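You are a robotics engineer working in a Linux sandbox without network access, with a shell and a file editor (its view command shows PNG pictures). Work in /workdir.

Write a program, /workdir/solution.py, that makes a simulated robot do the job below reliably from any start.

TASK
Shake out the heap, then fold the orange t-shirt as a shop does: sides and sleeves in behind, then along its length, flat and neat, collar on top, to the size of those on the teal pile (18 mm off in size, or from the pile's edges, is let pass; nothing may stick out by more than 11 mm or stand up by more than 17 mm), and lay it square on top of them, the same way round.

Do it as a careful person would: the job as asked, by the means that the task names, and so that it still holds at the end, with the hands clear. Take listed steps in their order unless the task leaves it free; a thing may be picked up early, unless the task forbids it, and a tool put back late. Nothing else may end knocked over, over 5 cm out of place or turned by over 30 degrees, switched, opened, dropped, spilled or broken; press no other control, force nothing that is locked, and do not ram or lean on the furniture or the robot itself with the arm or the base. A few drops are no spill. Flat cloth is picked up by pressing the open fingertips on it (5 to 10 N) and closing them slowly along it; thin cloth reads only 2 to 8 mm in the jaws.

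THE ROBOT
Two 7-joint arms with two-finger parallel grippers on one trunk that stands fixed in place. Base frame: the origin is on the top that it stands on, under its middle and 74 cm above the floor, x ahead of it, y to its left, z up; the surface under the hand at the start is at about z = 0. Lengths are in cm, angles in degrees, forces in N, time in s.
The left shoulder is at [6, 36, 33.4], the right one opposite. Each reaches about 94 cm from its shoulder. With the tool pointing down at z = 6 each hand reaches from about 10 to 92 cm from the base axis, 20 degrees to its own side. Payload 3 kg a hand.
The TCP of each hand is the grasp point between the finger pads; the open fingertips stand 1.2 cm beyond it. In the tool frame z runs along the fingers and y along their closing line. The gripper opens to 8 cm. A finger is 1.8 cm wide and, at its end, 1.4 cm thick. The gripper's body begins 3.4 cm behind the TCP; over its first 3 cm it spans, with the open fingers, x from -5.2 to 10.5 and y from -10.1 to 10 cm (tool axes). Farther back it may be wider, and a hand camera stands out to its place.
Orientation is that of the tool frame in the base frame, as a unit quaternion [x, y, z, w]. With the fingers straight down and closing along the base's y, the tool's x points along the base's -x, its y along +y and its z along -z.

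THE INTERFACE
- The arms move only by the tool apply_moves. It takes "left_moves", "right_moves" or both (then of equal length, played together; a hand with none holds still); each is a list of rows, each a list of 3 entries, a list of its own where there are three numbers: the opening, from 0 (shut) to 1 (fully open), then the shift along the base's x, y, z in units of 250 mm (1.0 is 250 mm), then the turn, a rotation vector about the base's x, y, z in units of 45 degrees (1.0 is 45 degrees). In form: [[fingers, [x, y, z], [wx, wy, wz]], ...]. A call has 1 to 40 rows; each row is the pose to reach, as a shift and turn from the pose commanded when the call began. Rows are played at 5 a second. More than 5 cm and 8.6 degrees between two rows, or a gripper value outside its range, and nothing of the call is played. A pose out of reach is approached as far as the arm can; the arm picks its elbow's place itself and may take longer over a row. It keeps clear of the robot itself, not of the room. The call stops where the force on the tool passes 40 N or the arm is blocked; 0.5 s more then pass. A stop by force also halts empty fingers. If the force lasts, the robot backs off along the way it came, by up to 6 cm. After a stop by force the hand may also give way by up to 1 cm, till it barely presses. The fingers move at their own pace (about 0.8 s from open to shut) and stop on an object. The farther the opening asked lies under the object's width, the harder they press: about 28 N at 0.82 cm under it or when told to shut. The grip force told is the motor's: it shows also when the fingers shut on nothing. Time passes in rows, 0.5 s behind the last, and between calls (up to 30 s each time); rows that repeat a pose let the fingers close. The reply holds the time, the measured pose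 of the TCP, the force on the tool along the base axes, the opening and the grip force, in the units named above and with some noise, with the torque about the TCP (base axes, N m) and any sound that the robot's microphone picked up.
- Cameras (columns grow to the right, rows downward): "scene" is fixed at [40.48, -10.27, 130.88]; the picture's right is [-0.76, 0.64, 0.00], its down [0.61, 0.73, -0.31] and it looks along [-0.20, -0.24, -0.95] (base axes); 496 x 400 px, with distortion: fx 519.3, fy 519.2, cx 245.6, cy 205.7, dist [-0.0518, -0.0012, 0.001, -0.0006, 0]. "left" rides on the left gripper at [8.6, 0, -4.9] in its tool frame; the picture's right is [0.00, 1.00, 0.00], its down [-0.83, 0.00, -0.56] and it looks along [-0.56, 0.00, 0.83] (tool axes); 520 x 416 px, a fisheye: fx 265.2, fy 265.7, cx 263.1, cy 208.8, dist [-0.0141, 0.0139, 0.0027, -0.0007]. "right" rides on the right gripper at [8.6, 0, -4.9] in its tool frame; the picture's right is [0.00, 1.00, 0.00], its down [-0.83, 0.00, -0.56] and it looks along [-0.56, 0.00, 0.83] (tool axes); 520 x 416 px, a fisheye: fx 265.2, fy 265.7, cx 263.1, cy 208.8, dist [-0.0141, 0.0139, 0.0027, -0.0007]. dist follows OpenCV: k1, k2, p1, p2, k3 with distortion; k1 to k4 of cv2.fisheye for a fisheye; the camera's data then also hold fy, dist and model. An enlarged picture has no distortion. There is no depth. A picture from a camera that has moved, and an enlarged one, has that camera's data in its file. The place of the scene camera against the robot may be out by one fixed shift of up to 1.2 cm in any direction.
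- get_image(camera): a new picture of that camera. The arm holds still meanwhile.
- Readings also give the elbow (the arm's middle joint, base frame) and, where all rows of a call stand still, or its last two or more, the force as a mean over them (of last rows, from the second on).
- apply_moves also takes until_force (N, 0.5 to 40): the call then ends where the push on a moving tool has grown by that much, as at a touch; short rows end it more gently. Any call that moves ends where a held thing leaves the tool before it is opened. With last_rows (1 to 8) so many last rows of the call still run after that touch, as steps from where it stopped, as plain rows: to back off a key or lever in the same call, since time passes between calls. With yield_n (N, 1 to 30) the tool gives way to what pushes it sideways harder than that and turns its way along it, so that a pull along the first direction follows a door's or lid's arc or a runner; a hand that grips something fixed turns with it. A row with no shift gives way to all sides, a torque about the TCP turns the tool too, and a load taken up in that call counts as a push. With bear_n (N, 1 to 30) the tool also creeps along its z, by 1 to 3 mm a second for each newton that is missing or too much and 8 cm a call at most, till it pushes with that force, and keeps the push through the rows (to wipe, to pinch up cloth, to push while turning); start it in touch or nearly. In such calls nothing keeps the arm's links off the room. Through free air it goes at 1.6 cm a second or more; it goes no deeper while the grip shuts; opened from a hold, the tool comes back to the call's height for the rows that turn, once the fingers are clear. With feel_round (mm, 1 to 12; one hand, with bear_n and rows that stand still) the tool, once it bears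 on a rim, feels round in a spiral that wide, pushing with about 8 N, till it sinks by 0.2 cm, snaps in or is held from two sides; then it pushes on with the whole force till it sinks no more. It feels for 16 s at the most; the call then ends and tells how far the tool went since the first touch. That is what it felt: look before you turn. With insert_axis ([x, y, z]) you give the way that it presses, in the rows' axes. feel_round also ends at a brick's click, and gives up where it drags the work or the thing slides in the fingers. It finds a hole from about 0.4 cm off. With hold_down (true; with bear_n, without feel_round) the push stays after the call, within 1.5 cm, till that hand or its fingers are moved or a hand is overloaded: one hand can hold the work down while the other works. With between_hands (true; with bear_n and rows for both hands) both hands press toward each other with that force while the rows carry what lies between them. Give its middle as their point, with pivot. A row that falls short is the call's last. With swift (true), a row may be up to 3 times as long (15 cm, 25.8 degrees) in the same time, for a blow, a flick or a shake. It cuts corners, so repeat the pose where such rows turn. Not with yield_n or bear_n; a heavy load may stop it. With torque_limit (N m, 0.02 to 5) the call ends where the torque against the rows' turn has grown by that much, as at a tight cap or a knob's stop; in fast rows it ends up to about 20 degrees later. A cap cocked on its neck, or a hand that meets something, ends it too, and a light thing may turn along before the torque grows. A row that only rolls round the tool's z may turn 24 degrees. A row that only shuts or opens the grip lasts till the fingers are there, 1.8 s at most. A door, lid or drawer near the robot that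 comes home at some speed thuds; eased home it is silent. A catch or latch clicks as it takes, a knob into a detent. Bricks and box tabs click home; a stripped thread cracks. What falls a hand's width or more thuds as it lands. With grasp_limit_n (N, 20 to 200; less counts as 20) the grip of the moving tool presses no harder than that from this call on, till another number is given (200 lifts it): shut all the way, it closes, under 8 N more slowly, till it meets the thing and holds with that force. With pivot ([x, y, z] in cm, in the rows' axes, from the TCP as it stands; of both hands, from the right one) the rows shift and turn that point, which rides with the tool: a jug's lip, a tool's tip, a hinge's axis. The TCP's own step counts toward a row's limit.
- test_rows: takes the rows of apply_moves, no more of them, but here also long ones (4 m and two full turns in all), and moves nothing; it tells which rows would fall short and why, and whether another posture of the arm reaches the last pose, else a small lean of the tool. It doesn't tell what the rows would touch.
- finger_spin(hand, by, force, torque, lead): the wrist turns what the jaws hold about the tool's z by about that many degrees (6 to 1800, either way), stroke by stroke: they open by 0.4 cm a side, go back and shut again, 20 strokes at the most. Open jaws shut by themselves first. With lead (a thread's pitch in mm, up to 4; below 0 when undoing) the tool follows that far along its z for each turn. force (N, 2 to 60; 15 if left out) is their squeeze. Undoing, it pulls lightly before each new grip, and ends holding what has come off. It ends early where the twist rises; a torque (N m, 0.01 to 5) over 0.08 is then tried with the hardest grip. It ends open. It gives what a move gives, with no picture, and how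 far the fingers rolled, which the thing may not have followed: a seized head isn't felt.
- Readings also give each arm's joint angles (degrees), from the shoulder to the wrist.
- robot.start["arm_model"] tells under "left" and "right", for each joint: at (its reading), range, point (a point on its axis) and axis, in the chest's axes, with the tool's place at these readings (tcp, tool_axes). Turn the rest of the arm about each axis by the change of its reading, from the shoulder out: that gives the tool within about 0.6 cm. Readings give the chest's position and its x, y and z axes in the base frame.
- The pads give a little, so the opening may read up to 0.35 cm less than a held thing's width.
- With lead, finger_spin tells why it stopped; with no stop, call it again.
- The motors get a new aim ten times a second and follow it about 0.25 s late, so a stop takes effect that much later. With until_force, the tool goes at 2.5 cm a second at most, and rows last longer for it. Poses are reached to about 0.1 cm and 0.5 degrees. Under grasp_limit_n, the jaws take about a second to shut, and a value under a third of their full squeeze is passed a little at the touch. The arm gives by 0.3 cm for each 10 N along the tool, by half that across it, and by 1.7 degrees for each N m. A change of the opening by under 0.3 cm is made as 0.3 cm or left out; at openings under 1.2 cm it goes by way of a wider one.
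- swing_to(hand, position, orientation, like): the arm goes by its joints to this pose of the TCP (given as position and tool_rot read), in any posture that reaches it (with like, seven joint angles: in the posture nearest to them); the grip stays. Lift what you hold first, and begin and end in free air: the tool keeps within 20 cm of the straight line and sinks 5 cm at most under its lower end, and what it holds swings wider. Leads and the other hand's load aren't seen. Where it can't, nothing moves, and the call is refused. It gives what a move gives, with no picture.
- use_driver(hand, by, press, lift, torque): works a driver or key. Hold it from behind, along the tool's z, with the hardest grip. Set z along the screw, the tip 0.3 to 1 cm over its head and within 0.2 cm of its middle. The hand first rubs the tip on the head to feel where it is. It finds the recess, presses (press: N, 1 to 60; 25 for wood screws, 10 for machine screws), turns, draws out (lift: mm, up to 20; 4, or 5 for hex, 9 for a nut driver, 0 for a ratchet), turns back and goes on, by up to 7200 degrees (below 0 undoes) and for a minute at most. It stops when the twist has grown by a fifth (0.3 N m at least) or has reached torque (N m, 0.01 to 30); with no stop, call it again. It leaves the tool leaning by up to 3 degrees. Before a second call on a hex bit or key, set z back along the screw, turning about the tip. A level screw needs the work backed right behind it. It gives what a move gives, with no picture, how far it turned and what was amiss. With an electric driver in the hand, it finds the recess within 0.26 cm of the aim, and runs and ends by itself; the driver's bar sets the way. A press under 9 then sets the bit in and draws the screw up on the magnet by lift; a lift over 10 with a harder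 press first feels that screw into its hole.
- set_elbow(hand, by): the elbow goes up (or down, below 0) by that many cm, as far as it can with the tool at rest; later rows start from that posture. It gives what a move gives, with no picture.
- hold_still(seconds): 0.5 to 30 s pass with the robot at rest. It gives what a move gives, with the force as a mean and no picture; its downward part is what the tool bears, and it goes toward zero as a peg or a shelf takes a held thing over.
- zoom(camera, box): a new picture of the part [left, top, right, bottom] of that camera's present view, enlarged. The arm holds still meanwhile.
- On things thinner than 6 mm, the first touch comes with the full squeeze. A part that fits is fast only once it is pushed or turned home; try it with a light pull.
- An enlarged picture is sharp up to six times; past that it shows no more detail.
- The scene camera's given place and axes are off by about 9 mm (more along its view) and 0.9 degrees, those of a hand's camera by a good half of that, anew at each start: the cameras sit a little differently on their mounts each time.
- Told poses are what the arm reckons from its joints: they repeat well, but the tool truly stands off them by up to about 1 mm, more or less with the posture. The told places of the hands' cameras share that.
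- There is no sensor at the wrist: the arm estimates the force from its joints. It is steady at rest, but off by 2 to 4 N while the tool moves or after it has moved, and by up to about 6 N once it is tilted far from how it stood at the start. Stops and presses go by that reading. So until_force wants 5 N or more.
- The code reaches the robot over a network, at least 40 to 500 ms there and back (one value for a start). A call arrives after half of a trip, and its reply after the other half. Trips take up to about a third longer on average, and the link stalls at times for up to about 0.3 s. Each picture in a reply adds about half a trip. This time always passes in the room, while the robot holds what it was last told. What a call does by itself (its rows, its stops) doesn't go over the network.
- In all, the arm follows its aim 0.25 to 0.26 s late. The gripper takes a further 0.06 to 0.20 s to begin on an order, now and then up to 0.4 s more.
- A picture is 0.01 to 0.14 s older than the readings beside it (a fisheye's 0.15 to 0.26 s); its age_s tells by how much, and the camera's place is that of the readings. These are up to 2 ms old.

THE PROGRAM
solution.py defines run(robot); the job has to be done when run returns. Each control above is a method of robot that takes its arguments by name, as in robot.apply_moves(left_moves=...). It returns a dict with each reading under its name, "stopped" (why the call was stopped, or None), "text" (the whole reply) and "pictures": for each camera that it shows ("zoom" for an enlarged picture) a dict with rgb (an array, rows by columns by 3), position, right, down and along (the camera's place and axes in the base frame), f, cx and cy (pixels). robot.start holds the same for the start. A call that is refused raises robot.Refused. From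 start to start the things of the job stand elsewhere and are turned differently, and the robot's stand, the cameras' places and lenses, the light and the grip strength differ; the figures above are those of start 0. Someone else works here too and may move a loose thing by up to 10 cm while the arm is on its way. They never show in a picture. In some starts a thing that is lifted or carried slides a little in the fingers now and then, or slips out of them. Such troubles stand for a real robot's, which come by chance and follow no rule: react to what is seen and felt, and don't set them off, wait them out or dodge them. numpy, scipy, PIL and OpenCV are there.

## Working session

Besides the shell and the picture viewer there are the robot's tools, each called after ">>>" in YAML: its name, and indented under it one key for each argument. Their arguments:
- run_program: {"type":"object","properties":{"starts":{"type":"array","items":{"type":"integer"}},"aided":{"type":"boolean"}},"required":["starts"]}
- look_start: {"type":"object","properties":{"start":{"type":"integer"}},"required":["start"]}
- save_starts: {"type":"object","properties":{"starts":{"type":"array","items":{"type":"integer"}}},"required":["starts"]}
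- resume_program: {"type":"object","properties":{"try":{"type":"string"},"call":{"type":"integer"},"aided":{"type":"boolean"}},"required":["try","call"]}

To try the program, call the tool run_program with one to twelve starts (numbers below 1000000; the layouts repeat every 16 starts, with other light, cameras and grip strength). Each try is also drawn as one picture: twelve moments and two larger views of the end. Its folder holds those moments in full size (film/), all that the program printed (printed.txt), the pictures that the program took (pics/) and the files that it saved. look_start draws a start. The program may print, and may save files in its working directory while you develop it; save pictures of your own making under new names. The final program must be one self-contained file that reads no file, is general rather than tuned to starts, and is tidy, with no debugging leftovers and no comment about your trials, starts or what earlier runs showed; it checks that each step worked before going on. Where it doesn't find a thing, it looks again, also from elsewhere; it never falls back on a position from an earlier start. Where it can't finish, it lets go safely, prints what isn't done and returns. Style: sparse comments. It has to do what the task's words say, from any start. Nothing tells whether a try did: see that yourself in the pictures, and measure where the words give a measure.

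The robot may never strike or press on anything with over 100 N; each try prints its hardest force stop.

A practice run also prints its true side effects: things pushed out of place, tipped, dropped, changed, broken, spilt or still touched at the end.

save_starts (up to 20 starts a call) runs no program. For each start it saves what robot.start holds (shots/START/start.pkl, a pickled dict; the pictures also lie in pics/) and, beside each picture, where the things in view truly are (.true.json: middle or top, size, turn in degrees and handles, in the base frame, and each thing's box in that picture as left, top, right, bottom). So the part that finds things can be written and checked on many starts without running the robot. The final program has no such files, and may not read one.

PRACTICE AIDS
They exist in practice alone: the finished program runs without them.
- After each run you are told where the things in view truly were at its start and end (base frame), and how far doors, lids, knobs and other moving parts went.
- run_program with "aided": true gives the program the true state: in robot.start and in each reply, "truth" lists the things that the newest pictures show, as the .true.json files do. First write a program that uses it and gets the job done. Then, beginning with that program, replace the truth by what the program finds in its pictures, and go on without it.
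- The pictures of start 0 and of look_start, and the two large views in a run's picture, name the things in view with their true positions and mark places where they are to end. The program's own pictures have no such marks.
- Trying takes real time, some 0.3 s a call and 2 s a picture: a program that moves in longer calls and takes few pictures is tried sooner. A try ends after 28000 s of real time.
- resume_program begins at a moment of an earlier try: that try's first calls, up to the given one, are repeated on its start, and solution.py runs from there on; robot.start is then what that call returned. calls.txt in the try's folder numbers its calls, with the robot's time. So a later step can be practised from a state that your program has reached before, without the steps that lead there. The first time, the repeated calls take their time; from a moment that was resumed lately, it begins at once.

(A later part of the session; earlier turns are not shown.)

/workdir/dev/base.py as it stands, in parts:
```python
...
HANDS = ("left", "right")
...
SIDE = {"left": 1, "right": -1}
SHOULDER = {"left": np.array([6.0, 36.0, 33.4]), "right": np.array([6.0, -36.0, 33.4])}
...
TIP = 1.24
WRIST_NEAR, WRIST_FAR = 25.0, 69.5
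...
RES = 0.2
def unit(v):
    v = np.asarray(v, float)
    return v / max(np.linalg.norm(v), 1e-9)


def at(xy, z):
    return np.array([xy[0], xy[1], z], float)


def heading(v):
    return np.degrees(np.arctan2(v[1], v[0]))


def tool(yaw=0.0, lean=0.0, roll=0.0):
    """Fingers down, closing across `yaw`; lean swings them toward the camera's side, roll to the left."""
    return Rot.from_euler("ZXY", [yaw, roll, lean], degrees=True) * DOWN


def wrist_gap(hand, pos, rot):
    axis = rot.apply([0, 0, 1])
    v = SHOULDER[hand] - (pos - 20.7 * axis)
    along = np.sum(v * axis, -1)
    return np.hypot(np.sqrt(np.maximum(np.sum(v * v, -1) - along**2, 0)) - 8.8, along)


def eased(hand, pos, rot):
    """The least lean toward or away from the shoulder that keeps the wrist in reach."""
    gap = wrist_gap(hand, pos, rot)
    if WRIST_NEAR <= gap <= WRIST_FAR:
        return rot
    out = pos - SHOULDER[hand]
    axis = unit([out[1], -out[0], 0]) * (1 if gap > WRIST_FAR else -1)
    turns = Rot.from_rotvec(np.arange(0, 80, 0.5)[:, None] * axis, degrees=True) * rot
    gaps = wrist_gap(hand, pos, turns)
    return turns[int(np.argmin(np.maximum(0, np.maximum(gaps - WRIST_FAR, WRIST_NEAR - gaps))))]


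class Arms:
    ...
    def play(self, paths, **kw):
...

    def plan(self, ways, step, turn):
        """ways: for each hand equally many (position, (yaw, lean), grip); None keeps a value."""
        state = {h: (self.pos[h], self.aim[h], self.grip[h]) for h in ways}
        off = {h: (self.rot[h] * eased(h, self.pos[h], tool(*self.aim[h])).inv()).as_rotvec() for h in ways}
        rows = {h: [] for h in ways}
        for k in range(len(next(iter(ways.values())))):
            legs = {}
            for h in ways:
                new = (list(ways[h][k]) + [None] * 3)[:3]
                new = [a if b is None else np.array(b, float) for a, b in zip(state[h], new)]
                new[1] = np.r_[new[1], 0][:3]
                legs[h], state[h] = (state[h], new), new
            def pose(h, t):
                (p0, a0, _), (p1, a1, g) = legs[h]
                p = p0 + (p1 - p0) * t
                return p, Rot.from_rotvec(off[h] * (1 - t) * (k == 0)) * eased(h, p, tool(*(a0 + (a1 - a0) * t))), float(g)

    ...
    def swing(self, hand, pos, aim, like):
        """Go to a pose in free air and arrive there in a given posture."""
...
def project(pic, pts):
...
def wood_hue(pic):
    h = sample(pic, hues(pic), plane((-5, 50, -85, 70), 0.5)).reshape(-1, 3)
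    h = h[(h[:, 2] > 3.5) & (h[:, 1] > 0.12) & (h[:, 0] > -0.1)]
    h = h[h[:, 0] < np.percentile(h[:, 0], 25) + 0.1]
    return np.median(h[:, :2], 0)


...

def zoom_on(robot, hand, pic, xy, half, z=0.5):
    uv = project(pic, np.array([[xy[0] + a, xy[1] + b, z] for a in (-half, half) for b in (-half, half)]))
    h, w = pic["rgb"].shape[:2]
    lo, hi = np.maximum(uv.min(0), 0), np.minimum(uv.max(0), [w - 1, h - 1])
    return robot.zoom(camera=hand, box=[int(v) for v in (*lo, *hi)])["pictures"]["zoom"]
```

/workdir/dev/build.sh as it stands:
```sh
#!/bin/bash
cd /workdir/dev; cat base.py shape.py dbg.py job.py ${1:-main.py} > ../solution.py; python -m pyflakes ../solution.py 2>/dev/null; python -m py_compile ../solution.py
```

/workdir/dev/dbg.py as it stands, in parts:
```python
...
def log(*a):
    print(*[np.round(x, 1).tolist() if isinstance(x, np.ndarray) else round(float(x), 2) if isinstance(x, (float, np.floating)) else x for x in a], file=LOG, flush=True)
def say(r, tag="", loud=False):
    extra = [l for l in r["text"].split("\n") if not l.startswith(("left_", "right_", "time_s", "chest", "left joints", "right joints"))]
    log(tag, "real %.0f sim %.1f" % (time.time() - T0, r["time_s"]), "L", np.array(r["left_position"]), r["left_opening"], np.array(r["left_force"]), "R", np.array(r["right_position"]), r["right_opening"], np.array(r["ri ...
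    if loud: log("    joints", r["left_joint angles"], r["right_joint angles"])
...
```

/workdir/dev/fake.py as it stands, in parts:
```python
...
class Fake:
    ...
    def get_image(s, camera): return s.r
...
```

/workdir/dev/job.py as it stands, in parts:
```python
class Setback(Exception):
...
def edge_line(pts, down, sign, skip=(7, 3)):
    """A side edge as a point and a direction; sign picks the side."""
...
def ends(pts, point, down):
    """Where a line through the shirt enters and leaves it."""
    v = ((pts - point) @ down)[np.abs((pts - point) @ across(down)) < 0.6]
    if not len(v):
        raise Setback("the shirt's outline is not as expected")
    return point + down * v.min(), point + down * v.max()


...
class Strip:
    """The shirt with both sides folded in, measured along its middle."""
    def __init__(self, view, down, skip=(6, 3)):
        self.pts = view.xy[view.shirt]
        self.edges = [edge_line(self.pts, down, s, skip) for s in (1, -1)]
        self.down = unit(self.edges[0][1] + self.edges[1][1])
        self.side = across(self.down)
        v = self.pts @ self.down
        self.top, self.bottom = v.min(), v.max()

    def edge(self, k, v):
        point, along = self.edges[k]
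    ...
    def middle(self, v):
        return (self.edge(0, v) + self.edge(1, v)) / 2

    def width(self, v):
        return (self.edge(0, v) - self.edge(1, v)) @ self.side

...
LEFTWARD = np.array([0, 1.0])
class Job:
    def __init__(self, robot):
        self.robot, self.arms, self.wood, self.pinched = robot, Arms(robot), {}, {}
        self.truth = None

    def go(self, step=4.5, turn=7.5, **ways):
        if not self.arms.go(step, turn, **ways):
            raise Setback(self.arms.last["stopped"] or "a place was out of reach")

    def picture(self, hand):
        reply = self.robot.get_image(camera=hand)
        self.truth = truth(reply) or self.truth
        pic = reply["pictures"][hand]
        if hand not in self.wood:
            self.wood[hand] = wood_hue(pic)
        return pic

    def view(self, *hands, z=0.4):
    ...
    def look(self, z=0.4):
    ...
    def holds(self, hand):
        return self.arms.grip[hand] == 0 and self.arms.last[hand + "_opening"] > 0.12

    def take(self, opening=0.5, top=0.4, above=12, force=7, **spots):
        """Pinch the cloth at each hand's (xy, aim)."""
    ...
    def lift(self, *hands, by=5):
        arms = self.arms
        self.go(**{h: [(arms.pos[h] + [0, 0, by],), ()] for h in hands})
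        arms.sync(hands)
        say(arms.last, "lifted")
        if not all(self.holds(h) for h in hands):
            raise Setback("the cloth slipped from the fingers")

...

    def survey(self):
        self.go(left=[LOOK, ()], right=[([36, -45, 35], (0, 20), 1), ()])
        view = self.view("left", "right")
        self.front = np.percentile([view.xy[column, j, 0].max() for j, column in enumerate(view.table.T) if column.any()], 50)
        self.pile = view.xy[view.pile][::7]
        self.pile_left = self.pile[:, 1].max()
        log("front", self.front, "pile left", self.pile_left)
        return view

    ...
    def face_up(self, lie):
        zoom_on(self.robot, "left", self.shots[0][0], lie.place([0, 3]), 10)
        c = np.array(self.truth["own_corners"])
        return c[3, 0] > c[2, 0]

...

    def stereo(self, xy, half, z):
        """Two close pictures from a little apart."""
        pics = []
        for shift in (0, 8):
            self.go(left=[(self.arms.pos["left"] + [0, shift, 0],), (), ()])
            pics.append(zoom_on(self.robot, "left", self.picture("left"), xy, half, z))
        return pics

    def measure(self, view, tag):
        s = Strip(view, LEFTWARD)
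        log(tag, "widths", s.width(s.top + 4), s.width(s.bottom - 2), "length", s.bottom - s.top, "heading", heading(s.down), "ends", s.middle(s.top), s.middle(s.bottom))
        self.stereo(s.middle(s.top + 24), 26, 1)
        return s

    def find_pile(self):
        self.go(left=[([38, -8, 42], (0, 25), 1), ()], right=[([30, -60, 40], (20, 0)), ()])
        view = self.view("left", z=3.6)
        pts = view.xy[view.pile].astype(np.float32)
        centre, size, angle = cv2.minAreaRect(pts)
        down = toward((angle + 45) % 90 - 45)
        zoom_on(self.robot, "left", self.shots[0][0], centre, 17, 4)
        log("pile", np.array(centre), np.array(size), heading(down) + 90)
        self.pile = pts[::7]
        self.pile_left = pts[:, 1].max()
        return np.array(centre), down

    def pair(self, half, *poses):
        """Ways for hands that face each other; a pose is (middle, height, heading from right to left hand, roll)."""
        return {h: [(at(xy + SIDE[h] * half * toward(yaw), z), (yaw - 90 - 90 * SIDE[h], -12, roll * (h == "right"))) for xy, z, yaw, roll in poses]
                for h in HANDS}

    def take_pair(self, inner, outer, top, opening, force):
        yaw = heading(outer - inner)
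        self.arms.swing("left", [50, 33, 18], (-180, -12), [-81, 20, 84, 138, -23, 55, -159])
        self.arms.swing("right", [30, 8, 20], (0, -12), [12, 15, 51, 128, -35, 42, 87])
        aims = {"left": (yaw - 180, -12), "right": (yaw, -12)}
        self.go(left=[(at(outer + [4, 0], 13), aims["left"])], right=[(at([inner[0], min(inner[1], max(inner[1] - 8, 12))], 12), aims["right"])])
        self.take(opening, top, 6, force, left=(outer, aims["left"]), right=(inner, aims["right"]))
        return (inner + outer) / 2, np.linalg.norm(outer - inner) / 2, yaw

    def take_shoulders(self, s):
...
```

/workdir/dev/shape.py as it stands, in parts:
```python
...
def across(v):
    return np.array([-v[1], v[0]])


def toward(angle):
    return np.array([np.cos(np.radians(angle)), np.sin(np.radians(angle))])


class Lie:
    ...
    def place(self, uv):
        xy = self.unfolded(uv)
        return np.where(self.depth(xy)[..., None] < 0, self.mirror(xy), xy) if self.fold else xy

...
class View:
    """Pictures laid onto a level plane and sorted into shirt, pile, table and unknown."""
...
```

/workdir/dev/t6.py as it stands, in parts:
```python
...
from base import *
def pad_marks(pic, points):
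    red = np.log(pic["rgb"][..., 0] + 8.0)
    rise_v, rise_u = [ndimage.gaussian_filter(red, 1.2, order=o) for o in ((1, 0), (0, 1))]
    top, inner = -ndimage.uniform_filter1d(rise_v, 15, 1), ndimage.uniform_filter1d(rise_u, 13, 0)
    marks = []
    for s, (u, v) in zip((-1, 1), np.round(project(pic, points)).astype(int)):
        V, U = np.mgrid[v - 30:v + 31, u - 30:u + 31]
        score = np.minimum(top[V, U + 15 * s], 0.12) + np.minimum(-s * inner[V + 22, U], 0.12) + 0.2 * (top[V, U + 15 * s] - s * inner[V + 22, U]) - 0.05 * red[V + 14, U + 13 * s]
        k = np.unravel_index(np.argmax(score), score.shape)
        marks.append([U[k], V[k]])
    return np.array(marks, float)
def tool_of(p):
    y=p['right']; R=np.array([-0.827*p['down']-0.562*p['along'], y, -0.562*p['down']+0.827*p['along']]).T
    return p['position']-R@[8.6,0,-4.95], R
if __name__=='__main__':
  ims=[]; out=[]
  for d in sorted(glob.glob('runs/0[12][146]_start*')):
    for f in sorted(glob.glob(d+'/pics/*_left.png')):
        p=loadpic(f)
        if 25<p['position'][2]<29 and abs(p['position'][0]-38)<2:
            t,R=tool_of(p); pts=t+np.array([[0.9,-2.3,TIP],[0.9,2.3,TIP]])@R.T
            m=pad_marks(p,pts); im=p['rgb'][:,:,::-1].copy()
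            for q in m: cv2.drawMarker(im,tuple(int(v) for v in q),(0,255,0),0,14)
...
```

```bash
cd /workdir; python - <<'E'
import re
b=open('dev/base.py').read()
b=b.replace('''def eased(hand, pos, rot):
    """The least lean toward or away from the shoulder that keeps the wrist in reach."""
    gap = wrist_gap(hand, pos, rot)
    if WRIST_NEAR <= gap <= WRIST_FAR:''','''def eased(hand, pos, rot, near):
    """The least lean toward or away from the shoulder that keeps the wrist in reach."""
    gap = wrist_gap(hand, pos, rot)
    if near <= gap <= WRIST_FAR:''').replace("gaps - WRIST_FAR, WRIST_NEAR - gaps","gaps - WRIST_FAR, near - gaps")
b=b.replace("def plan(self, ways, step, turn):","def plan(self, ways, step, turn, near):").replace("tool(*self.aim[h])).inv()","tool(*self.aim[h]), near).inv()").replace("tool(*(a0 + (a1 - a0) * t))), float(g)","tool(*(a0 + (a1 - a0) * t)), near), float(g)")
b=b.replace("def go(self, step=4.5, turn=7.5, **ways):\n        rows, aim = self.plan(ways, step, turn)","def go(self, step=4.5, turn=7.5, near=WRIST_NEAR, **ways):\n        rows, aim = self.plan(ways, step, turn, near)")
b=b[:b.index("def zoom_on")]+'''def pad_marks(pic, points):
    """Where the upper inner corners of the two finger pads show, near where they are expected."""
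    red = np.log(pic["rgb"][..., 0] + 8.0)
    rise_v, rise_u = [ndimage.gaussian_filter(red, 1.2, order=o) for o in ((1, 0), (0, 1))]
    top, inner = -ndimage.uniform_filter1d(rise_v, 15, 1), ndimage.uniform_filter1d(rise_u, 13, 0)
    marks = []
    for s, (u, v) in zip((-1, 1), np.round(project(pic, points)).astype(int)):
        V, U = np.mgrid[v - 36:v + 37, u - 36:u + 37]
        edges = np.array([top[V, U + 15 * s], -s * inner[V + 22, U]])
        score = np.sum(np.minimum(edges, 0.12) + 0.2 * edges, 0) - 0.05 * red[V + 14, U + 13 * s]
        marks.append([U.flat[score.argmax()], V.flat[score.argmax()]])
    return np.array(marks, float)


def mount_error(pic, pos, rot, opening):
    """How far the hand's camera sits from its given place, in the tool's axes; None if the pads were not made out."""
    corners = pos + rot.apply([[0.57, s * (opening / 2 - 0.1), 1.19] for s in (-1, 1)])
    marks = pad_marks(pic, corners)
    fit = optimize.least_squares(lambda d: (project(pic, corners - rot.apply(d)) - marks).ravel(), np.zeros(3))
    if np.abs(fit.fun).max() < 2.5 and np.linalg.norm(fit.x) < 1.8:
        return fit.x
'''
open('dev/base.py','w').write(b)

j=open('dev/job.py').read()
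j=j.replace('''        self.truth = None

    def go(self, step=4.5, turn=7.5, **ways):
        if not self.arms.go(step, turn, **ways):''','''        self.mount = {h: np.zeros(3) for h in HANDS}
        self.truth = None

    def go(self, **ways):
        if not self.arms.go(**ways):''')
j=j.replace('''        pic = reply["pictures"][hand]
        if hand not in self.wood:
            self.wood[hand] = wood_hue(pic)
        return pic
''','''        pic = self.placed(hand, reply["pictures"][hand])
        if hand not in self.wood:
            self.wood[hand] = wood_hue(pic)
        return pic

    def placed(self, hand, pic):
        return dict(pic, position=pic["position"] + self.arms.rot[hand].apply(self.mount[hand]))

    def zoom(self, pic, xy, half, z=0.5):
        uv = project(pic, np.array([[xy[0] + a, xy[1] + b, z] for a in (-half, half) for b in (-half, half)]))
        h, w = pic["rgb"].shape[:2]
        lo, hi = np.maximum(uv.min(0), 0), np.minimum(uv.max(0), [w - 1, h - 1])
        return self.placed("left", self.robot.zoom(camera="left", box=[int(v) for v in (*lo, *hi)])["pictures"]["zoom"])

    def calibrate(self):
        """Find each hand camera's true place from where it shows the fingers."""
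        todo = list(HANDS)
        for shift in (0, 9, -9):
            self.go(**{h: [([38, {"left": 33, "right": -66}[h] + shift, 24], (0, 40), 0.6), (), ()] for h in todo})
            for h in list(todo):
                reply = self.robot.get_image(camera=h)
                error = mount_error(reply["pictures"][h], np.array(self.arms.last[h + "_position"]), self.arms.rot[h], self.arms.last[h + "_opening"])
                log("mount", h, None if error is None else error * 10)
                if error is not None:
                    self.mount[h] = error
                    todo.remove(h)
            if not todo:
                return
''')
j=j.replace('zoom_on(self.robot, "left", self.shots[0][0], lie.place([0, 3]), 10)','self.zoom(self.shots[0][0], lie.place([0, 3]), 10)')
j=j.replace('''    def survey(self):
''','''    def survey(self):
        self.calibrate()
''')
j=j[:j.index("    def stereo(self")]+'''    def stereo(self, xy, half, z):
        """Two close pictures from a little apart."""
        pics = []
        for shift in (0, 8):
            self.go(left=[(self.arms.pos["left"] + [0, shift, 0],), (), ()])
            pics.append(self.zoom(self.picture("left"), xy, half, z))
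        return pics

    def find_pile(self):
        view = View(self.shots, 3.6)
        pts = view.xy[view.pile].astype(np.float32)
        centre, size, angle = cv2.minAreaRect(pts)
        along = toward((angle + 45) % 90 - 45)
        log("pile", np.array(centre), np.array(size), heading(along) + 90)
        self.pile = pts[::7]
        self.pile_left = pts[:, 1].max()
        return np.array(centre), along

    def take_edges(self, spots, opening, rolls, lean=0):
        """Hold an edge down with one finger and push it up with the other, which skims the table; a spot is (edge, inward, yaw)."""
        arms = self.arms

        def pose(h, width, roll):
            edge, inward, yaw = spots[h]
            s = np.sign(across(toward(yaw)) @ inward)
            rot = tool(yaw, lean, s * roll)
            pad, heel = rot.apply([0, s * width / 2, TIP]), rot.apply([[x, -s * (width / 2 + 1.4), TIP] for x in (-0.9, 0.9)])
            return at(edge + inward * (opening - 0.3) - pad[:2], -heel[:, 2].min() - 0.05), (yaw, lean, s * roll)

        first = {h: pose(h, opening, rolls[0]) for h in spots}
        self.go(**{h: [(p + [0, 0, 3], aim, opening / 8), (p + [0, 0, 1],), (p,), ()] for h, (p, aim) in first.items()})
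        say(arms.last, "down")
        steps = list(zip(np.linspace(opening, 2, 5), np.linspace(*rolls, 5)))[1:]
        rows = {h: [(pose(h, w, r)[0], tool(*pose(h, w, r)[1]), w / 8) for w, r in steps] for h in spots}
        for h in spots:
            rows[h] += [(rows[h][-1][0] + at(0.3 * spots[h][1], 0.05), rows[h][-1][1], 0)] * 3
            arms.aim[h] = np.array(pose(h, *steps[-1])[1])
        if not arms.play(rows):
            arms.play({h: [(arms.pos[h], arms.rot[h], 0)] * 2 for h in spots})
        say(arms.last, "edge")

    def pair(self, half, *poses):
        """Ways for hands that stand back to back; a pose is (middle, height, heading from right to left hand)."""
        return {h: [(at(xy + SIDE[h] * half * toward(yaw), z), (yaw - 90 - 90 * SIDE[h], -12)) for xy, z, yaw in poses] for h in HANDS}

    def take_shoulders(self, s):
        """Gives the hands' middle, half their span, and how far down the shirt they hold it."""
        arms = self.arms
        v = s.top + 3
        u = s.width(v) / 2 - V["inset_u"]
        inner = u
        while np.linalg.norm(s.middle(v) + inner * s.side - SHOULDER["left"][:2]) < 20.5:
            inner -= 0.2
        edges = {"right": s.end(v, inner, 0), "left": s.end(v, -u, 0)}
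        yaw = heading(-s.side)
        yaws = {"left": yaw - 180, "right": yaw}
        arms.swing("left", [50, 33, 18], (-180, -12), [-81, 20, 84, 138, -23, 55, -159])
        arms.swing("right", [30, 8, 20], (0, -12), [12, 15, 51, 128, -35, 42, 87])
        self.go(left=[(at(edges["left"] + [4, 2], 13), (yaw - 180, -12), 0.5)], right=[(at(edges["right"] - [0, 3], 12), (yaw, -12), 0.5)])
        bite = dict.fromkeys(HANDS, V["shoulder_open"] - 0.3)
        if V["shoulder_open"] < 5.5:
            self.take_edges({h: (edges[h], s.down, yaws[h]) for h in HANDS}, V["shoulder_open"], V["shoulder_rolls"], -12)
            self.go(**{h: [(arms.pos[h] + [0, 0, 2.5],), ()] for h in HANDS})
            say(arms.last, "up")
        missed = [h for h in HANDS if not self.holds(h)]
        if missed:
            self.take(0.7, 0.7, 4, 10, **{h: (edges[h] + 3 * s.down, (yaws[h], -12)) for h in missed})
            self.lift(*missed, by=2.5)
            bite.update(dict.fromkeys(missed, 5.8))
        self.picture("left"), self.picture("right")
        held = {h: edges[h] + bite[h] * s.down for h in HANDS}
        log("shoulders", edges, u, inner, bite)
        return {h: np.array([(held[h] - s.middle(v)) @ s.side, held[h] @ s.down - s.neck]) for h in HANDS}

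    def hem_half(self, down):
        """The middle of the hem and the direction of the part that lies on the table, each side seen by its own hand."""
        views = {h: self.view(h, z=0.5) for h in HANDS}
        for _ in range(2):
            edges, hem = [], []
            for h, view in views.items():
                pts = view.xy[view.shirt]
                pts = pts[pts @ down > (pts @ down).max() - 14]
                edges.append(edge_line(pts, down, -SIDE[h], (0.5, 3)))
                hem.append(ends(pts, edges[-1][0] + 2.5 * SIDE[h] * across(down), edges[-1][1])[1] @ down)
            corners = [p + d * (np.mean(hem) - p @ down) / (d @ down) for p, d in edges]
            down = unit(edges[0][1] + edges[1][1])
        log("hem", np.array(corners), np.array(hem), [round(heading(e[1]), 1) for e in edges], np.linalg.norm(corners[0] - corners[1]))
        return np.mean(corners, 0), down

    def fold_length(self, view):
        """Draw the shoulders toward the pile, then lay them over onto the hem."""
        s = Strip(view, LEFTWARD)
        log("strip", s.width(s.top + 4), s.width(s.bottom - 2), "length", s.bottom - s.top, "heading", heading(s.down), "ends", s.middle(s.top), s.middle(s.bottom))
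        if V["stereo"]:
            self.stereo(s.middle(s.top + 24), 26, 1)
        held = self.take_shoulders(s)
        depth = np.mean([v for _, v in held.values()])
        log("held", held)

        def ways(*poses):
            """A pose is where the middle of the line between the neck points would lie, the height, and the way that the shirt runs."""
            return {h: [(at(xy + u * across(down) + sense * (v - depth) * down, z), (heading(down) - 180 - 90 * SIDE[h], -12))
                        for xy, z, down, sense in poses] for h, (u, v) in held.items()}

        y = max(self.pile_left + 22.5, 28)
        down = toward(97)
        hem = np.array([37.5, y])
        start = s.middle(s.neck + depth)
        self.go(step=2.5, **ways((start + [4, 0], 13, s.down, 1), ([44, max(y - 12, start[1])], 25, toward(105), 1), (hem - down * (50 - depth - 10.5), 22, down, 1),
                                 (hem - down * (50 - depth - 10.5), 22, down, 0), *[(hem - down * 22, 20, down, 0)] * 3))
        hem, down = self.hem_half(down)
        end = hem + (V["over"] - depth) * down
        self.go(step=2, **ways((end - 17 * down, 18, down, 0), *[(end - 8 * down, 11, down, -1)] * 3))
        hem, down = self.hem_half(down)
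        end = hem + (V["over"] - depth) * down
        self.go(step=2, **ways((end - 1.5 * down, 4.6, down, -1), (end, 3.4, down, -1)))
        say(self.arms.last, "folded", True)
        arms = self.arms
        self.go(**{h: [(None, None, 0.35)] for h in HANDS})
        self.go(left=[(arms.pos["left"] + [0, 0, 5],), (arms.pos["left"] + [5, 0, 12],)], right=[(arms.pos["right"] + [0, 0, 5],), (arms.pos["right"] + [1, -14, 12],)])
        self.go(left=[([50, 36, 30], (-130, 0))], right=[([36, -20, 30], (30, 0))])
        return down

    def side_edge(self, hand, point, down):
        """Where the folded shirt's side lies beneath a hand that hovers over it."""
        view = self.view(hand, z=0.7)
        outward = -SIDE[hand] * across(down)
        pts = view.xy[view.shirt & ndimage.binary_dilation(view.table, iterations=2)] - point
        v, u = pts @ down, pts @ outward
        near = [(b, u[k].max()) for b in np.arange(-5, 3.1, 0.5) if (k := (np.abs(v - b) < 0.25) & (np.abs(u) < 2.5)).any()]
        if len(near) < 5:
            raise Setback("the folded shirt is not where it was")
        slope, offset = stats.siegelslopes(*np.array(near).T[::-1])
        log("side", hand, offset, slope, len(near))
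        return point + outward * (offset + RES / 2)

    def sides(self, half, *poses):
        """Ways for hands that hold the sides; a pose is (middle, height, heading from right to left hand, share of the lean for laying)."""
        lean, roll = {"left": 10, "right": -13}, {"left": V["roll_left"], "right": V["roll_right"]}

        def way(h, xy, z, yaw, share):
            r = 20 + (roll[h] - 20) * share
            return at(xy + SIDE[h] * (half + TIP * np.sin(np.radians(r))) * toward(yaw), z), (yaw - 90 * SIDE[h], lean[h] * share, -r)
        return {h: [way(h, *pose) for pose in poses] for h in HANDS}

    def take_sides(self, s):
        """Pinch both halves of the folded shirt at its two sides; gives the middle between the fingertips, half their span and its heading."""
        arms = self.arms
        v = s.fold + V["hang"]
        yaw = heading(-s.side)
        edge = {"right": s.edge(0, v), "left": s.edge(1, v)}
        self.go(left=[(at(edge["left"] + [6, 6], 26), (yaw - 90, 0, -10), 0.5)], right=[([34, -4, 28], (yaw + 90, 0, -10), 0.5)])
        for h in ("right", "left"):
            inward, aim = SIDE[h] * s.side, (yaw - 90 * SIDE[h], 0, -12)
            for opening in V["side_open"]:
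                self.go(**{h: [(at(edge[h] - inward, 11), aim, 0.5)] * (arms.pos[h][2] > 11) + [(at(edge[h], 7), aim, 0.5), (), ()]})
                edge[h] = self.side_edge(h, edge[h], s.down)
                self.take_edges({h: (edge[h], inward, aim[0])}, opening, (12 * 3.8 / opening, 18))
                self.go(**{h: [(arms.pos[h] + [0, 0, 2], (aim[0], 0, -28 if h == "right" else -20)), ()]})
                say(arms.last, "up")
                self.picture(h)
                if arms.last[h + "_opening"] > V["both"]:
                    break
                self.go(step=1.5, **{h: [(arms.pos[h] - at(1.2 * inward, 1.3),), (None, None, 0.4), (arms.pos[h] + at(-2 * inward, 1),)]})
            else:
                raise Setback("the fingers would not take both halves")
        tips = {h: (arms.pos[h] + arms.rot[h].apply([0, 0, TIP]))[:2] for h in HANDS}
        return (edge["left"] + edge["right"]) / 2, np.linalg.norm(tips["left"] - tips["right"]) / 2 + V["spread"], yaw

    def stack(self, down):
        """Carry the folded shirt by its sides and lay it on the pile, fold first."""
        arms = self.arms
        pile = self.pile.mean(0)
        arms.swing("left", [42, pile[1] + 12, 46], (0, 22), [-35, -17, 0, 113, 1, 106, 4])
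        self.go(left=[(None, None, 1), ()])
        view = self.view("left", z=1.4)
        centre, along = self.find_pile()
        s = Strip(view, down, (2.5, 6))
        s.fold = np.median([s.end(s.top + 3, u, 0) @ s.down for u in np.linspace(-9, 9, 7)])
        log("bundle", s.width(s.top + 2), s.width(s.top + 17), s.bottom - s.fold, heading(s.down), s.middle(s.fold))
        if V["stereo"]:
            self.stereo(s.middle(s.top + 12), 16, 1)
        start, half, first = self.take_sides(s)
        last, top, hang = heading(along) + 90, 4.1, V["hang"]
        clear, over, end = start - 14 * s.down, centre + along * (12.1 + V["land"]), centre + along * (12.1 - hang + V["fold_loss"])
        carry = [(start, 5, first, 0), (start - 2 * s.down, 10, first, 0), (start - 9 * s.down, 19, first, 0), (clear, 26, first, 0)]
        carry += [(clear + (over - clear) * t, 26, first + (last - first) * t, 0.4 * t) for t in (0.25, 0.5, 0.75, 1, 1, 1)]
        self.go(step=2.5, turn=6, near=16, **self.sides(half, *carry))
        say(arms.last, "over", True)
        self.picture("left"), self.picture("right")
        if not all(self.holds(h) for h in HANDS):
            raise Setback("the shirt slipped from the fingers")
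        self.go(step=1.8, near=16, **self.sides(half, (over, top + hang + 1.5, last, 0.5), (end + along * 4.5, top + 8.5, last, 0.9), (end + along * 0.5, top + 5, last, 1), (end, top + V["drop"], last, 1)))
        say(arms.last, "stacked", True)
        self.picture("left")
        side = at(across(along), 0)
        self.go(step=1, near=16, **{h: [(arms.pos[h] + SIDE[h] * side * 0.6, None, 0.35), (arms.pos[h] + SIDE[h] * side * 1.5 + [0, 0, 1],), (arms.pos[h] + SIDE[h] * side * 1.5 + [0, 0, 3],)] for h in HANDS})
        self.go(near=16, **{h: [(arms.pos[h] + [9, 2 * SIDE[h], 12],)] for h in HANDS})
        self.go(left=[([45, 10, 35], (-10, 10))], right=[([40, -45, 35], (110, 0))])
        self.go(left=[(at(centre + [8, -4], 40), (0, 25), 1), ()], right=[([34, -56, 40], (60, 0)), ()])
        self.stereo(centre, 17, 5)


HALF_TOP, HALF_HEM = 10.5, 10.3
V = dict(pull=2.0, hem=90, hem_in=1.0, tip=1, gather=3.0, drop=2.8, drag=14, inset_u=2.6, shoulder_open=3.8, shoulder_rolls=(4.5, 7), over=5.0,
         roll_left=34, roll_right=6, hang=16.3, side_open=(3.9, 4.6, 5.2), both=0.5, spread=0.0, land=0.0, fold_loss=1.0, stereo=1, limit=215)
'''
j=j.replace('''        self.top, self.bottom = v.min(), v.max()
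''','''        self.top, self.bottom = v.min(), v.max()
        self.neck = np.percentile(v, 0.3) - 0.3
''')
open('dev/job.py','w').write(j)
E
grep -n "self.go(step\|arms.go(" dev/job.py | head -30
cat > dev/res.py <<'E'


def run(robot):
    job = Job(robot)
    job.front = 52.3
    try:
        job.look(0.9)
        job.calibrate()
        view = job.look(0.9)
        job.pile = view.xy[view.pile][::7]
        job.pile_left = job.pile[:, 1].max()
        log("pile left", job.pile_left, V)
        job.stack(job.fold_length(view))
    except Setback as e:
        print("setback", e)
        log("SETBACK", e)
        for h in HANDS:
            job.picture(h)
    except Exception:
        import traceback
        print("CRASH")
        log(traceback.format_exc())
E
cat dev/smoke.py dev/fake.py; dev/build.sh res.py
```

```text
107:        if not self.arms.go(**ways):
150:            arms.go(**near)
151:        arms.go(left=[LOOK, ()], right=[PARK["right"], ()])
220:            arms.go(**{h: [(at(arms.pos[h], max(arms.pos[h][2], 22)),)] for h in free})
221:            arms.go(**{h: [PARK[h]] for h in free})
224:            arms.go(**{h: [(at(arms.pos[h], 55),), ([46, y[h], 55], (FACING[h], 0)), ([46, y[h], 25],), ([29, y[h], 4],)] for h in held})
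346:        self.go(step=3.5, **ways((out, 45, 0), (out, V["drag"], 0), (out, V["drag"], 0), (x + 5, 6, skew), (x, 3, skew)))
398:            self.go(step=2, left=[(p + [flap - 0.5, 0, flap - 1],), (p + [2 * flap - 1.5, -0.5, 0.2],)])
464:        self.go(step=2.5, right=way(sleeve, 2 * HALF_TOP), left=way(hem, 2 * HALF_HEM))
577:        self.go(step=2.5, **ways((start + [4, 0], 13, s.down, 1), ([44, max(y - 12, start[1])], 25, toward(105), 1), (hem - down * (50 - depth - 10.5), 22, down, 1),
581:        self.go(step=2, **ways((end - 17 * down, 18, down, 0), *[(end - 8 * down, 11, down, -1)] * 3))
584:        self.go(step=2, **ways((end - 1.5 * down, 4.6, down, -1), (end, 3.4, down, -1)))
632:                self.go(step=1.5, **{h: [(arms.pos[h] - at(1.2 * inward, 1.3),), (None, None, 0.4), (arms.pos[h] + at(-2 * inward, 1),)]})
656:        self.go(step=2.5, turn=6, near=16, **self.sides(half, *carry))
661:        self.go(step=1.8, near=16, **self.sides(half, (over, top + hang + 1.5, last, 0.5), (end + along * 4.5, top + 8.5, last, 0.9), (end + along * 0.5, top + 5, last, 1), (end, top + V["drop"], last, 1)))
665:        self.go(step=1, near=16, **{h: [(arms.pos[h] + SIDE[h] * side * 0.6, None, 0.35), (arms.pos[h] + SIDE[h] * side * 1.5 + [0, 0, 1],), (arms.pos[h] + SIDE[h] * side * 1.5 + [0, 0, 3],)] for h in HANDS})
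import sys,os; sys.path.insert(0,'/workdir/dev'); os.makedirs('/tmp/w',exist_ok=True); os.chdir('/tmp/w')
import fake, numpy as np
ns={}; exec(open('/workdir/solution.py').read(),ns)
for k in map(int,sys.argv[1:] or [0]):
    ns['layout']=lambda r:k; ns['LOG']=open('log.txt','w')
    r=fake.Fake(k); r.start['pictures']['right']=r.start['pictures']['left']=__import__('viz').loadpic('/workdir/runs/017_start0/pics/002_left.png'); ns['run'](r); print(k,'time',round(r.r['time_s']))
"""Dry run of solution.py against a stub that only checks row limits and reach."""
import sys, pickle, runpy, numpy as np, os
from scipy.spatial.transform import Rotation as Rot
class Fake:
    class Refused(Exception): pass
    def __init__(s, n=0):
        s.start = pickle.load(open(f'/workdir/shots/{n}/start.pkl','rb')); s.r = dict(s.start); s.t=0
    def apply_moves(s, **kw):
        r = dict(s.r); k = 3 if kw.get('swift') else 1
        for h in ('left','right'):
            rows = kw.get(h+'_moves')
            if not rows: continue
            assert len(rows) <= 40
            p=np.zeros(3); q=Rot.identity()
            for g,d,w in rows:
                d=np.array(d)*25; w=Rot.from_rotvec(np.array(w)*45,degrees=True)
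                assert 0<=g<=1 and np.linalg.norm(d-p)<=5*k and np.degrees((w*q.inv()).magnitude())<=8.6*k, (h,np.linalg.norm(d-p),np.degrees((w*q.inv()).magnitude()))
                p,q=d,w
            r[h+'_position']=(np.array(r[h+'_position'])+p).tolist(); r[h+'_tool_rot']=(q*Rot.from_quat(r[h+'_tool_rot'])).as_quat().tolist(); r[h+'_opening']=max(g*8,0.4)
            n=len(rows)
        r['time_s']+=n*0.2+0.8; s.r=r
        return r
    def get_image(s, camera): return s.r
    def hold_still(s, seconds): return s.r
    def zoom(s, camera, box): return {'pictures':{'zoom':s.r['pictures']['left']}}
    def swing_to(s, hand, position, orientation, like):
        s.r=dict(s.r); s.r[hand+'_position']=position; s.r[hand+'_tool_rot']=orientation; return s.r
```

```bash
cd /workdir; ls; ls dev; wc -l dev/*.py; cat dev/base.py
```

```text
__pycache__
dev
pics
runs
shots
solution.py
start0
base.py
build.sh
common.py
dbg.py
dry.py
exp1.py
exp2.py
fake.py
fast.py
job.py
job_016.py
job_017.py
job_028.py
job_old.py
kin.py
looks.py
main.py
raw.py
relief.py
res.py
shape.py
sheet.py
show.sh
smoke.py
t1.py
t2.py
t3.py
t4.py
t5.py
t6.py
viz.py
   217 dev/base.py
    23 dev/common.py
    22 dev/dbg.py
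    66 dev/dry.py
    66 dev/exp1.py
    17 dev/exp2.py
    27 dev/fake.py
    27 dev/fast.py
   674 dev/job.py
   449 dev/job_016.py
   510 dev/job_017.py
   563 dev/job_028.py
   299 dev/job_old.py
    53 dev/kin.py
    15 dev/looks.py
    26 dev/main.py
    10 dev/raw.py
    31 dev/relief.py
    22 dev/res.py
   140 dev/shape.py
    14 dev/sheet.py
     6 dev/smoke.py
    15 dev/t1.py
    10 dev/t2.py
     8 dev/t3.py
    15 dev/t4.py
    19 dev/t5.py
    31 dev/t6.py
    33 dev/viz.py
  3408 total
import numpy as np
import cv2
from scipy import ndimage, optimize, stats
from scipy.spatial.transform import Rotation as Rot

HANDS = ("left", "right")
OTHER = {"left": "right", "right": "left"}
SIDE = {"left": 1, "right": -1}
SHOULDER = {"left": np.array([6.0, 36.0, 33.4]), "right": np.array([6.0, -36.0, 33.4])}
DOWN = Rot.from_quat([0, 1, 0, 0])
TIP = 1.24
WRIST_NEAR, WRIST_FAR = 25.0, 69.5
BOX = (-6.0, 66.0, -96.0, 80.0)
RES = 0.2


def unit(v):
    v = np.asarray(v, float)
    return v / max(np.linalg.norm(v), 1e-9)


def at(xy, z):
    return np.array([xy[0], xy[1], z], float)


def heading(v):
    return np.degrees(np.arctan2(v[1], v[0]))


def tool(yaw=0.0, lean=0.0, roll=0.0):
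    """Fingers down, closing across `yaw`; lean swings them toward the camera's side, roll to the left."""
    return Rot.from_euler("ZXY", [yaw, roll, lean], degrees=True) * DOWN


def wrist_gap(hand, pos, rot):
    axis = rot.apply([0, 0, 1])
    v = SHOULDER[hand] - (pos - 20.7 * axis)
    along = np.sum(v * axis, -1)
    return np.hypot(np.sqrt(np.maximum(np.sum(v * v, -1) - along**2, 0)) - 8.8, along)


def eased(hand, pos, rot, near):
    """The least lean toward or away from the shoulder that keeps the wrist in reach."""
    gap = wrist_gap(hand, pos, rot)
    if near <= gap <= WRIST_FAR:
        return rot
    out = pos - SHOULDER[hand]
    axis = unit([out[1], -out[0], 0]) * (1 if gap > WRIST_FAR else -1)
    turns = Rot.from_rotvec(np.arange(0, 80, 0.5)[:, None] * axis, degrees=True) * rot
    gaps = wrist_gap(hand, pos, turns)
    return turns[int(np.argmin(np.maximum(0, np.maximum(gaps - WRIST_FAR, near - gaps))))]


class Arms:
    def __init__(self, robot):
        self.robot = robot
        self.last = robot.start
        self.pos, self.rot, self.aim = {}, {}, {}
        self.sync()
        self.grip = {h: min(1.0, robot.start[h + "_opening"] / 8) * (robot.start[h + "_grip_force"] < 5) for h in HANDS}

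    def sync(self, hands=HANDS):
        for h in hands:
            self.pos[h] = np.array(self.last[h + "_position"], float)
            self.rot[h] = Rot.from_quat(self.last[h + "_tool_rot"])
            t = self.rot[h] * DOWN.inv()
            yaw, roll, lean = t.as_euler("ZXY", degrees=True)
            low = -150 if h == "left" else -60
            self.aim.setdefault(h, np.array([(yaw - low + 90) % 360 + low - 90, lean, roll]))

    def play(self, paths, **kw):
        n = max(len(p) for p in paths.values())
        paths = {h: list(p) + [p[-1]] * (n - len(p)) for h, p in paths.items()}
        for i in range(0, n, 40):
            args = {}
            for h, path in paths.items():
                args[h + "_moves"] = [[float(g), ((p - self.pos[h]) / 25).tolist(),
                                       ((r * self.rot[h].inv()).as_rotvec(degrees=True) / 45).tolist()]
                                      for p, r, g in path[i:i + 40]]
            self.last = self.robot.apply_moves(**args, **kw)
            for h, path in paths.items():
                p, r, g = path[i:i + 40][-1]
                self.pos[h], self.rot[h], self.grip[h] = np.array(p, float), r, g
            if self.last["stopped"] or "out of reach" in self.last["text"]:
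                self.sync(paths)
                say(self.last, "SHORT", True)
                return False
        return True

    def plan(self, ways, step, turn, near):
        """ways: for each hand equally many (position, (yaw, lean), grip); None keeps a value."""
        state = {h: (self.pos[h], self.aim[h], self.grip[h]) for h in ways}
        off = {h: (self.rot[h] * eased(h, self.pos[h], tool(*self.aim[h]), near).inv()).as_rotvec() for h in ways}
        rows = {h: [] for h in ways}
        for k in range(len(next(iter(ways.values())))):
            legs = {}
            for h in ways:
                new = (list(ways[h][k]) + [None] * 3)[:3]
                new = [a if b is None else np.array(b, float) for a, b in zip(state[h], new)]
                new[1] = np.r_[new[1], 0][:3]
                legs[h], state[h] = (state[h], new), new

            def pose(h, t):
                (p0, a0, _), (p1, a1, g) = legs[h]
                p = p0 + (p1 - p0) * t
                return p, Rot.from_rotvec(off[h] * (1 - t) * (k == 0)) * eased(h, p, tool(*(a0 + (a1 - a0) * t)), near), float(g)

            ts = np.linspace(0, 1, 33)
            cost = np.full(32, 1e-6)
            for h in ways:
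                fine = [pose(h, t) for t in ts]
                cost = np.maximum(cost, [max(np.linalg.norm(b[0] - a[0]) / step, np.degrees((b[1] * a[1].inv()).magnitude()) / turn)
                                         for a, b in zip(fine, fine[1:])])
            total = np.r_[0, np.cumsum(cost)]
            n = int(np.ceil(total[-1]))
            for t in np.interp(np.arange(1, n + 1) / n * total[-1], total, ts):
                for h in ways:
                    rows[h].append(pose(h, t))
        return rows, {h: state[h][1] for h in ways}

    def go(self, step=4.5, turn=7.5, near=WRIST_NEAR, **ways):
        rows, aim = self.plan(ways, step, turn, near)
        self.aim.update(aim)
        return self.play(rows, **({"swift": True} if step > 5 or turn > 8.6 else {}))

    def swing(self, hand, pos, aim, like):
        """Go to a pose in free air and arrive there in a given posture."""
        try:
            self.last = self.robot.swing_to(hand=hand, position=[float(v) for v in pos], orientation=tool(*aim).as_quat().tolist(), like=like)
        except self.robot.Refused:
            log("swing refused", hand)
            return self.go(**{hand: [(pos, aim)]})
        self.aim[hand] = np.r_[aim, 0][:3].astype(float)
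        self.sync([hand])
        say(self.last, "swing", True)
        return not self.last["stopped"]

    def pinch(self, hands, force):
        paths = {h: [(self.pos[h], self.rot[h], self.grip[h] * k) for k in (1, 1, 0.5, 0)] for h in hands}
        if not self.play(paths, bear_n=force):
            self.play({h: [(self.pos[h], self.rot[h], 0)] * 2 for h in hands})
        self.sync(hands)


def project(pic, pts):
    d = np.asarray(pts, float) - pic["position"]
    x, y, z = d @ pic["right"], d @ pic["down"], d @ pic["along"]
    k = pic.get("dist")
    if pic.get("model") == "fisheye":
        r = np.hypot(x, y) + 1e-9
        t = np.arctan2(r, z)
        s = t * (1 + k[0] * t**2 + k[1] * t**4 + k[2] * t**6 + k[3] * t**8) / r
        u, v, bad = x * s, y * s, t > 1.05
    else:
        bad = z < 1e-3
        z = np.where(bad, 1, z)
        u, v = x / z, y / z
    return np.where(bad[..., None], -1e4, np.stack([pic["f"] * u + pic["cx"], pic.get("fy", pic["f"]) * v + pic["cy"]], -1))


def plane(box, res, z=0.0):
    X, Y = np.meshgrid(np.arange(box[0], box[1], res), np.arange(box[2], box[3], res), indexing="ij")
    return np.stack([X, Y, np.full_like(X, z)], -1)


def sample(pic, image, pts):
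    uv = project(pic, pts).astype(np.float32)
    return cv2.remap(image, uv[..., 0], uv[..., 1], cv2.INTER_LINEAR)


def ortho(pic, box, res, z=0.0):
    return sample(pic, pic["rgb"], plane(box, res, z))


def hues(pic):
    log = np.log(cv2.GaussianBlur(pic["rgb"].astype(np.float32), (0, 0), 0.8) + 3)
    return np.dstack([log[..., 0] - log[..., 1], log[..., 1] - log[..., 2], log[..., 0]])


def wood_hue(pic):
    h = sample(pic, hues(pic), plane((-5, 50, -85, 70), 0.5)).reshape(-1, 3)
    h = h[(h[:, 2] > 3.5) & (h[:, 1] > 0.12) & (h[:, 0] > -0.1)]
    h = h[h[:, 0] < np.percentile(h[:, 0], 25) + 0.1]
    return np.median(h[:, :2], 0)


def orange(pic, wood):
    h = hues(pic)
    return np.where((h[..., 1] > wood[1] - 0.08) & (h[..., 2] > 2.3), h[..., 0] - wood[0], 0).astype(np.float32)


def biggest(mask):
    lab, n = ndimage.label(mask)
    return lab == 1 + np.argmax(np.bincount(lab.ravel())[1:]) if n else mask


def pad_marks(pic, points):
    """Where the upper inner corners of the two finger pads show, near where they are expected."""
    red = np.log(pic["rgb"][..., 0] + 8.0)
    rise_v, rise_u = [ndimage.gaussian_filter(red, 1.2, order=o) for o in ((1, 0), (0, 1))]
    top, inner = -ndimage.uniform_filter1d(rise_v, 15, 1), ndimage.uniform_filter1d(rise_u, 13, 0)
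    marks = []
    for s, (u, v) in zip((-1, 1), np.round(project(pic, points)).astype(int)):
        V, U = np.mgrid[v - 36:v + 37, u - 36:u + 37]
        edges = np.array([top[V, U + 15 * s], -s * inner[V + 22, U]])
        score = np.sum(np.minimum(edges, 0.12) + 0.2 * edges, 0) - 0.05 * red[V + 14, U + 13 * s]
        marks.append([U.flat[score.argmax()], V.flat[score.argmax()]])
    return np.array(marks, float)


def mount_error(pic, pos, rot, opening):
    """How far the hand's camera sits from its given place, in the tool's axes; None if the pads were not made out."""
    corners = pos + rot.apply([[0.57, s * (opening / 2 - 0.1), 1.19] for s in (-1, 1)])
    marks = pad_marks(pic, corners)
    fit = optimize.least_squares(lambda d: (project(pic, corners - rot.apply(d)) - marks).ravel(), np.zeros(3))
    if np.abs(fit.fun).max() < 2.5 and np.linalg.norm(fit.x) < 1.8:
        return fit.x
```

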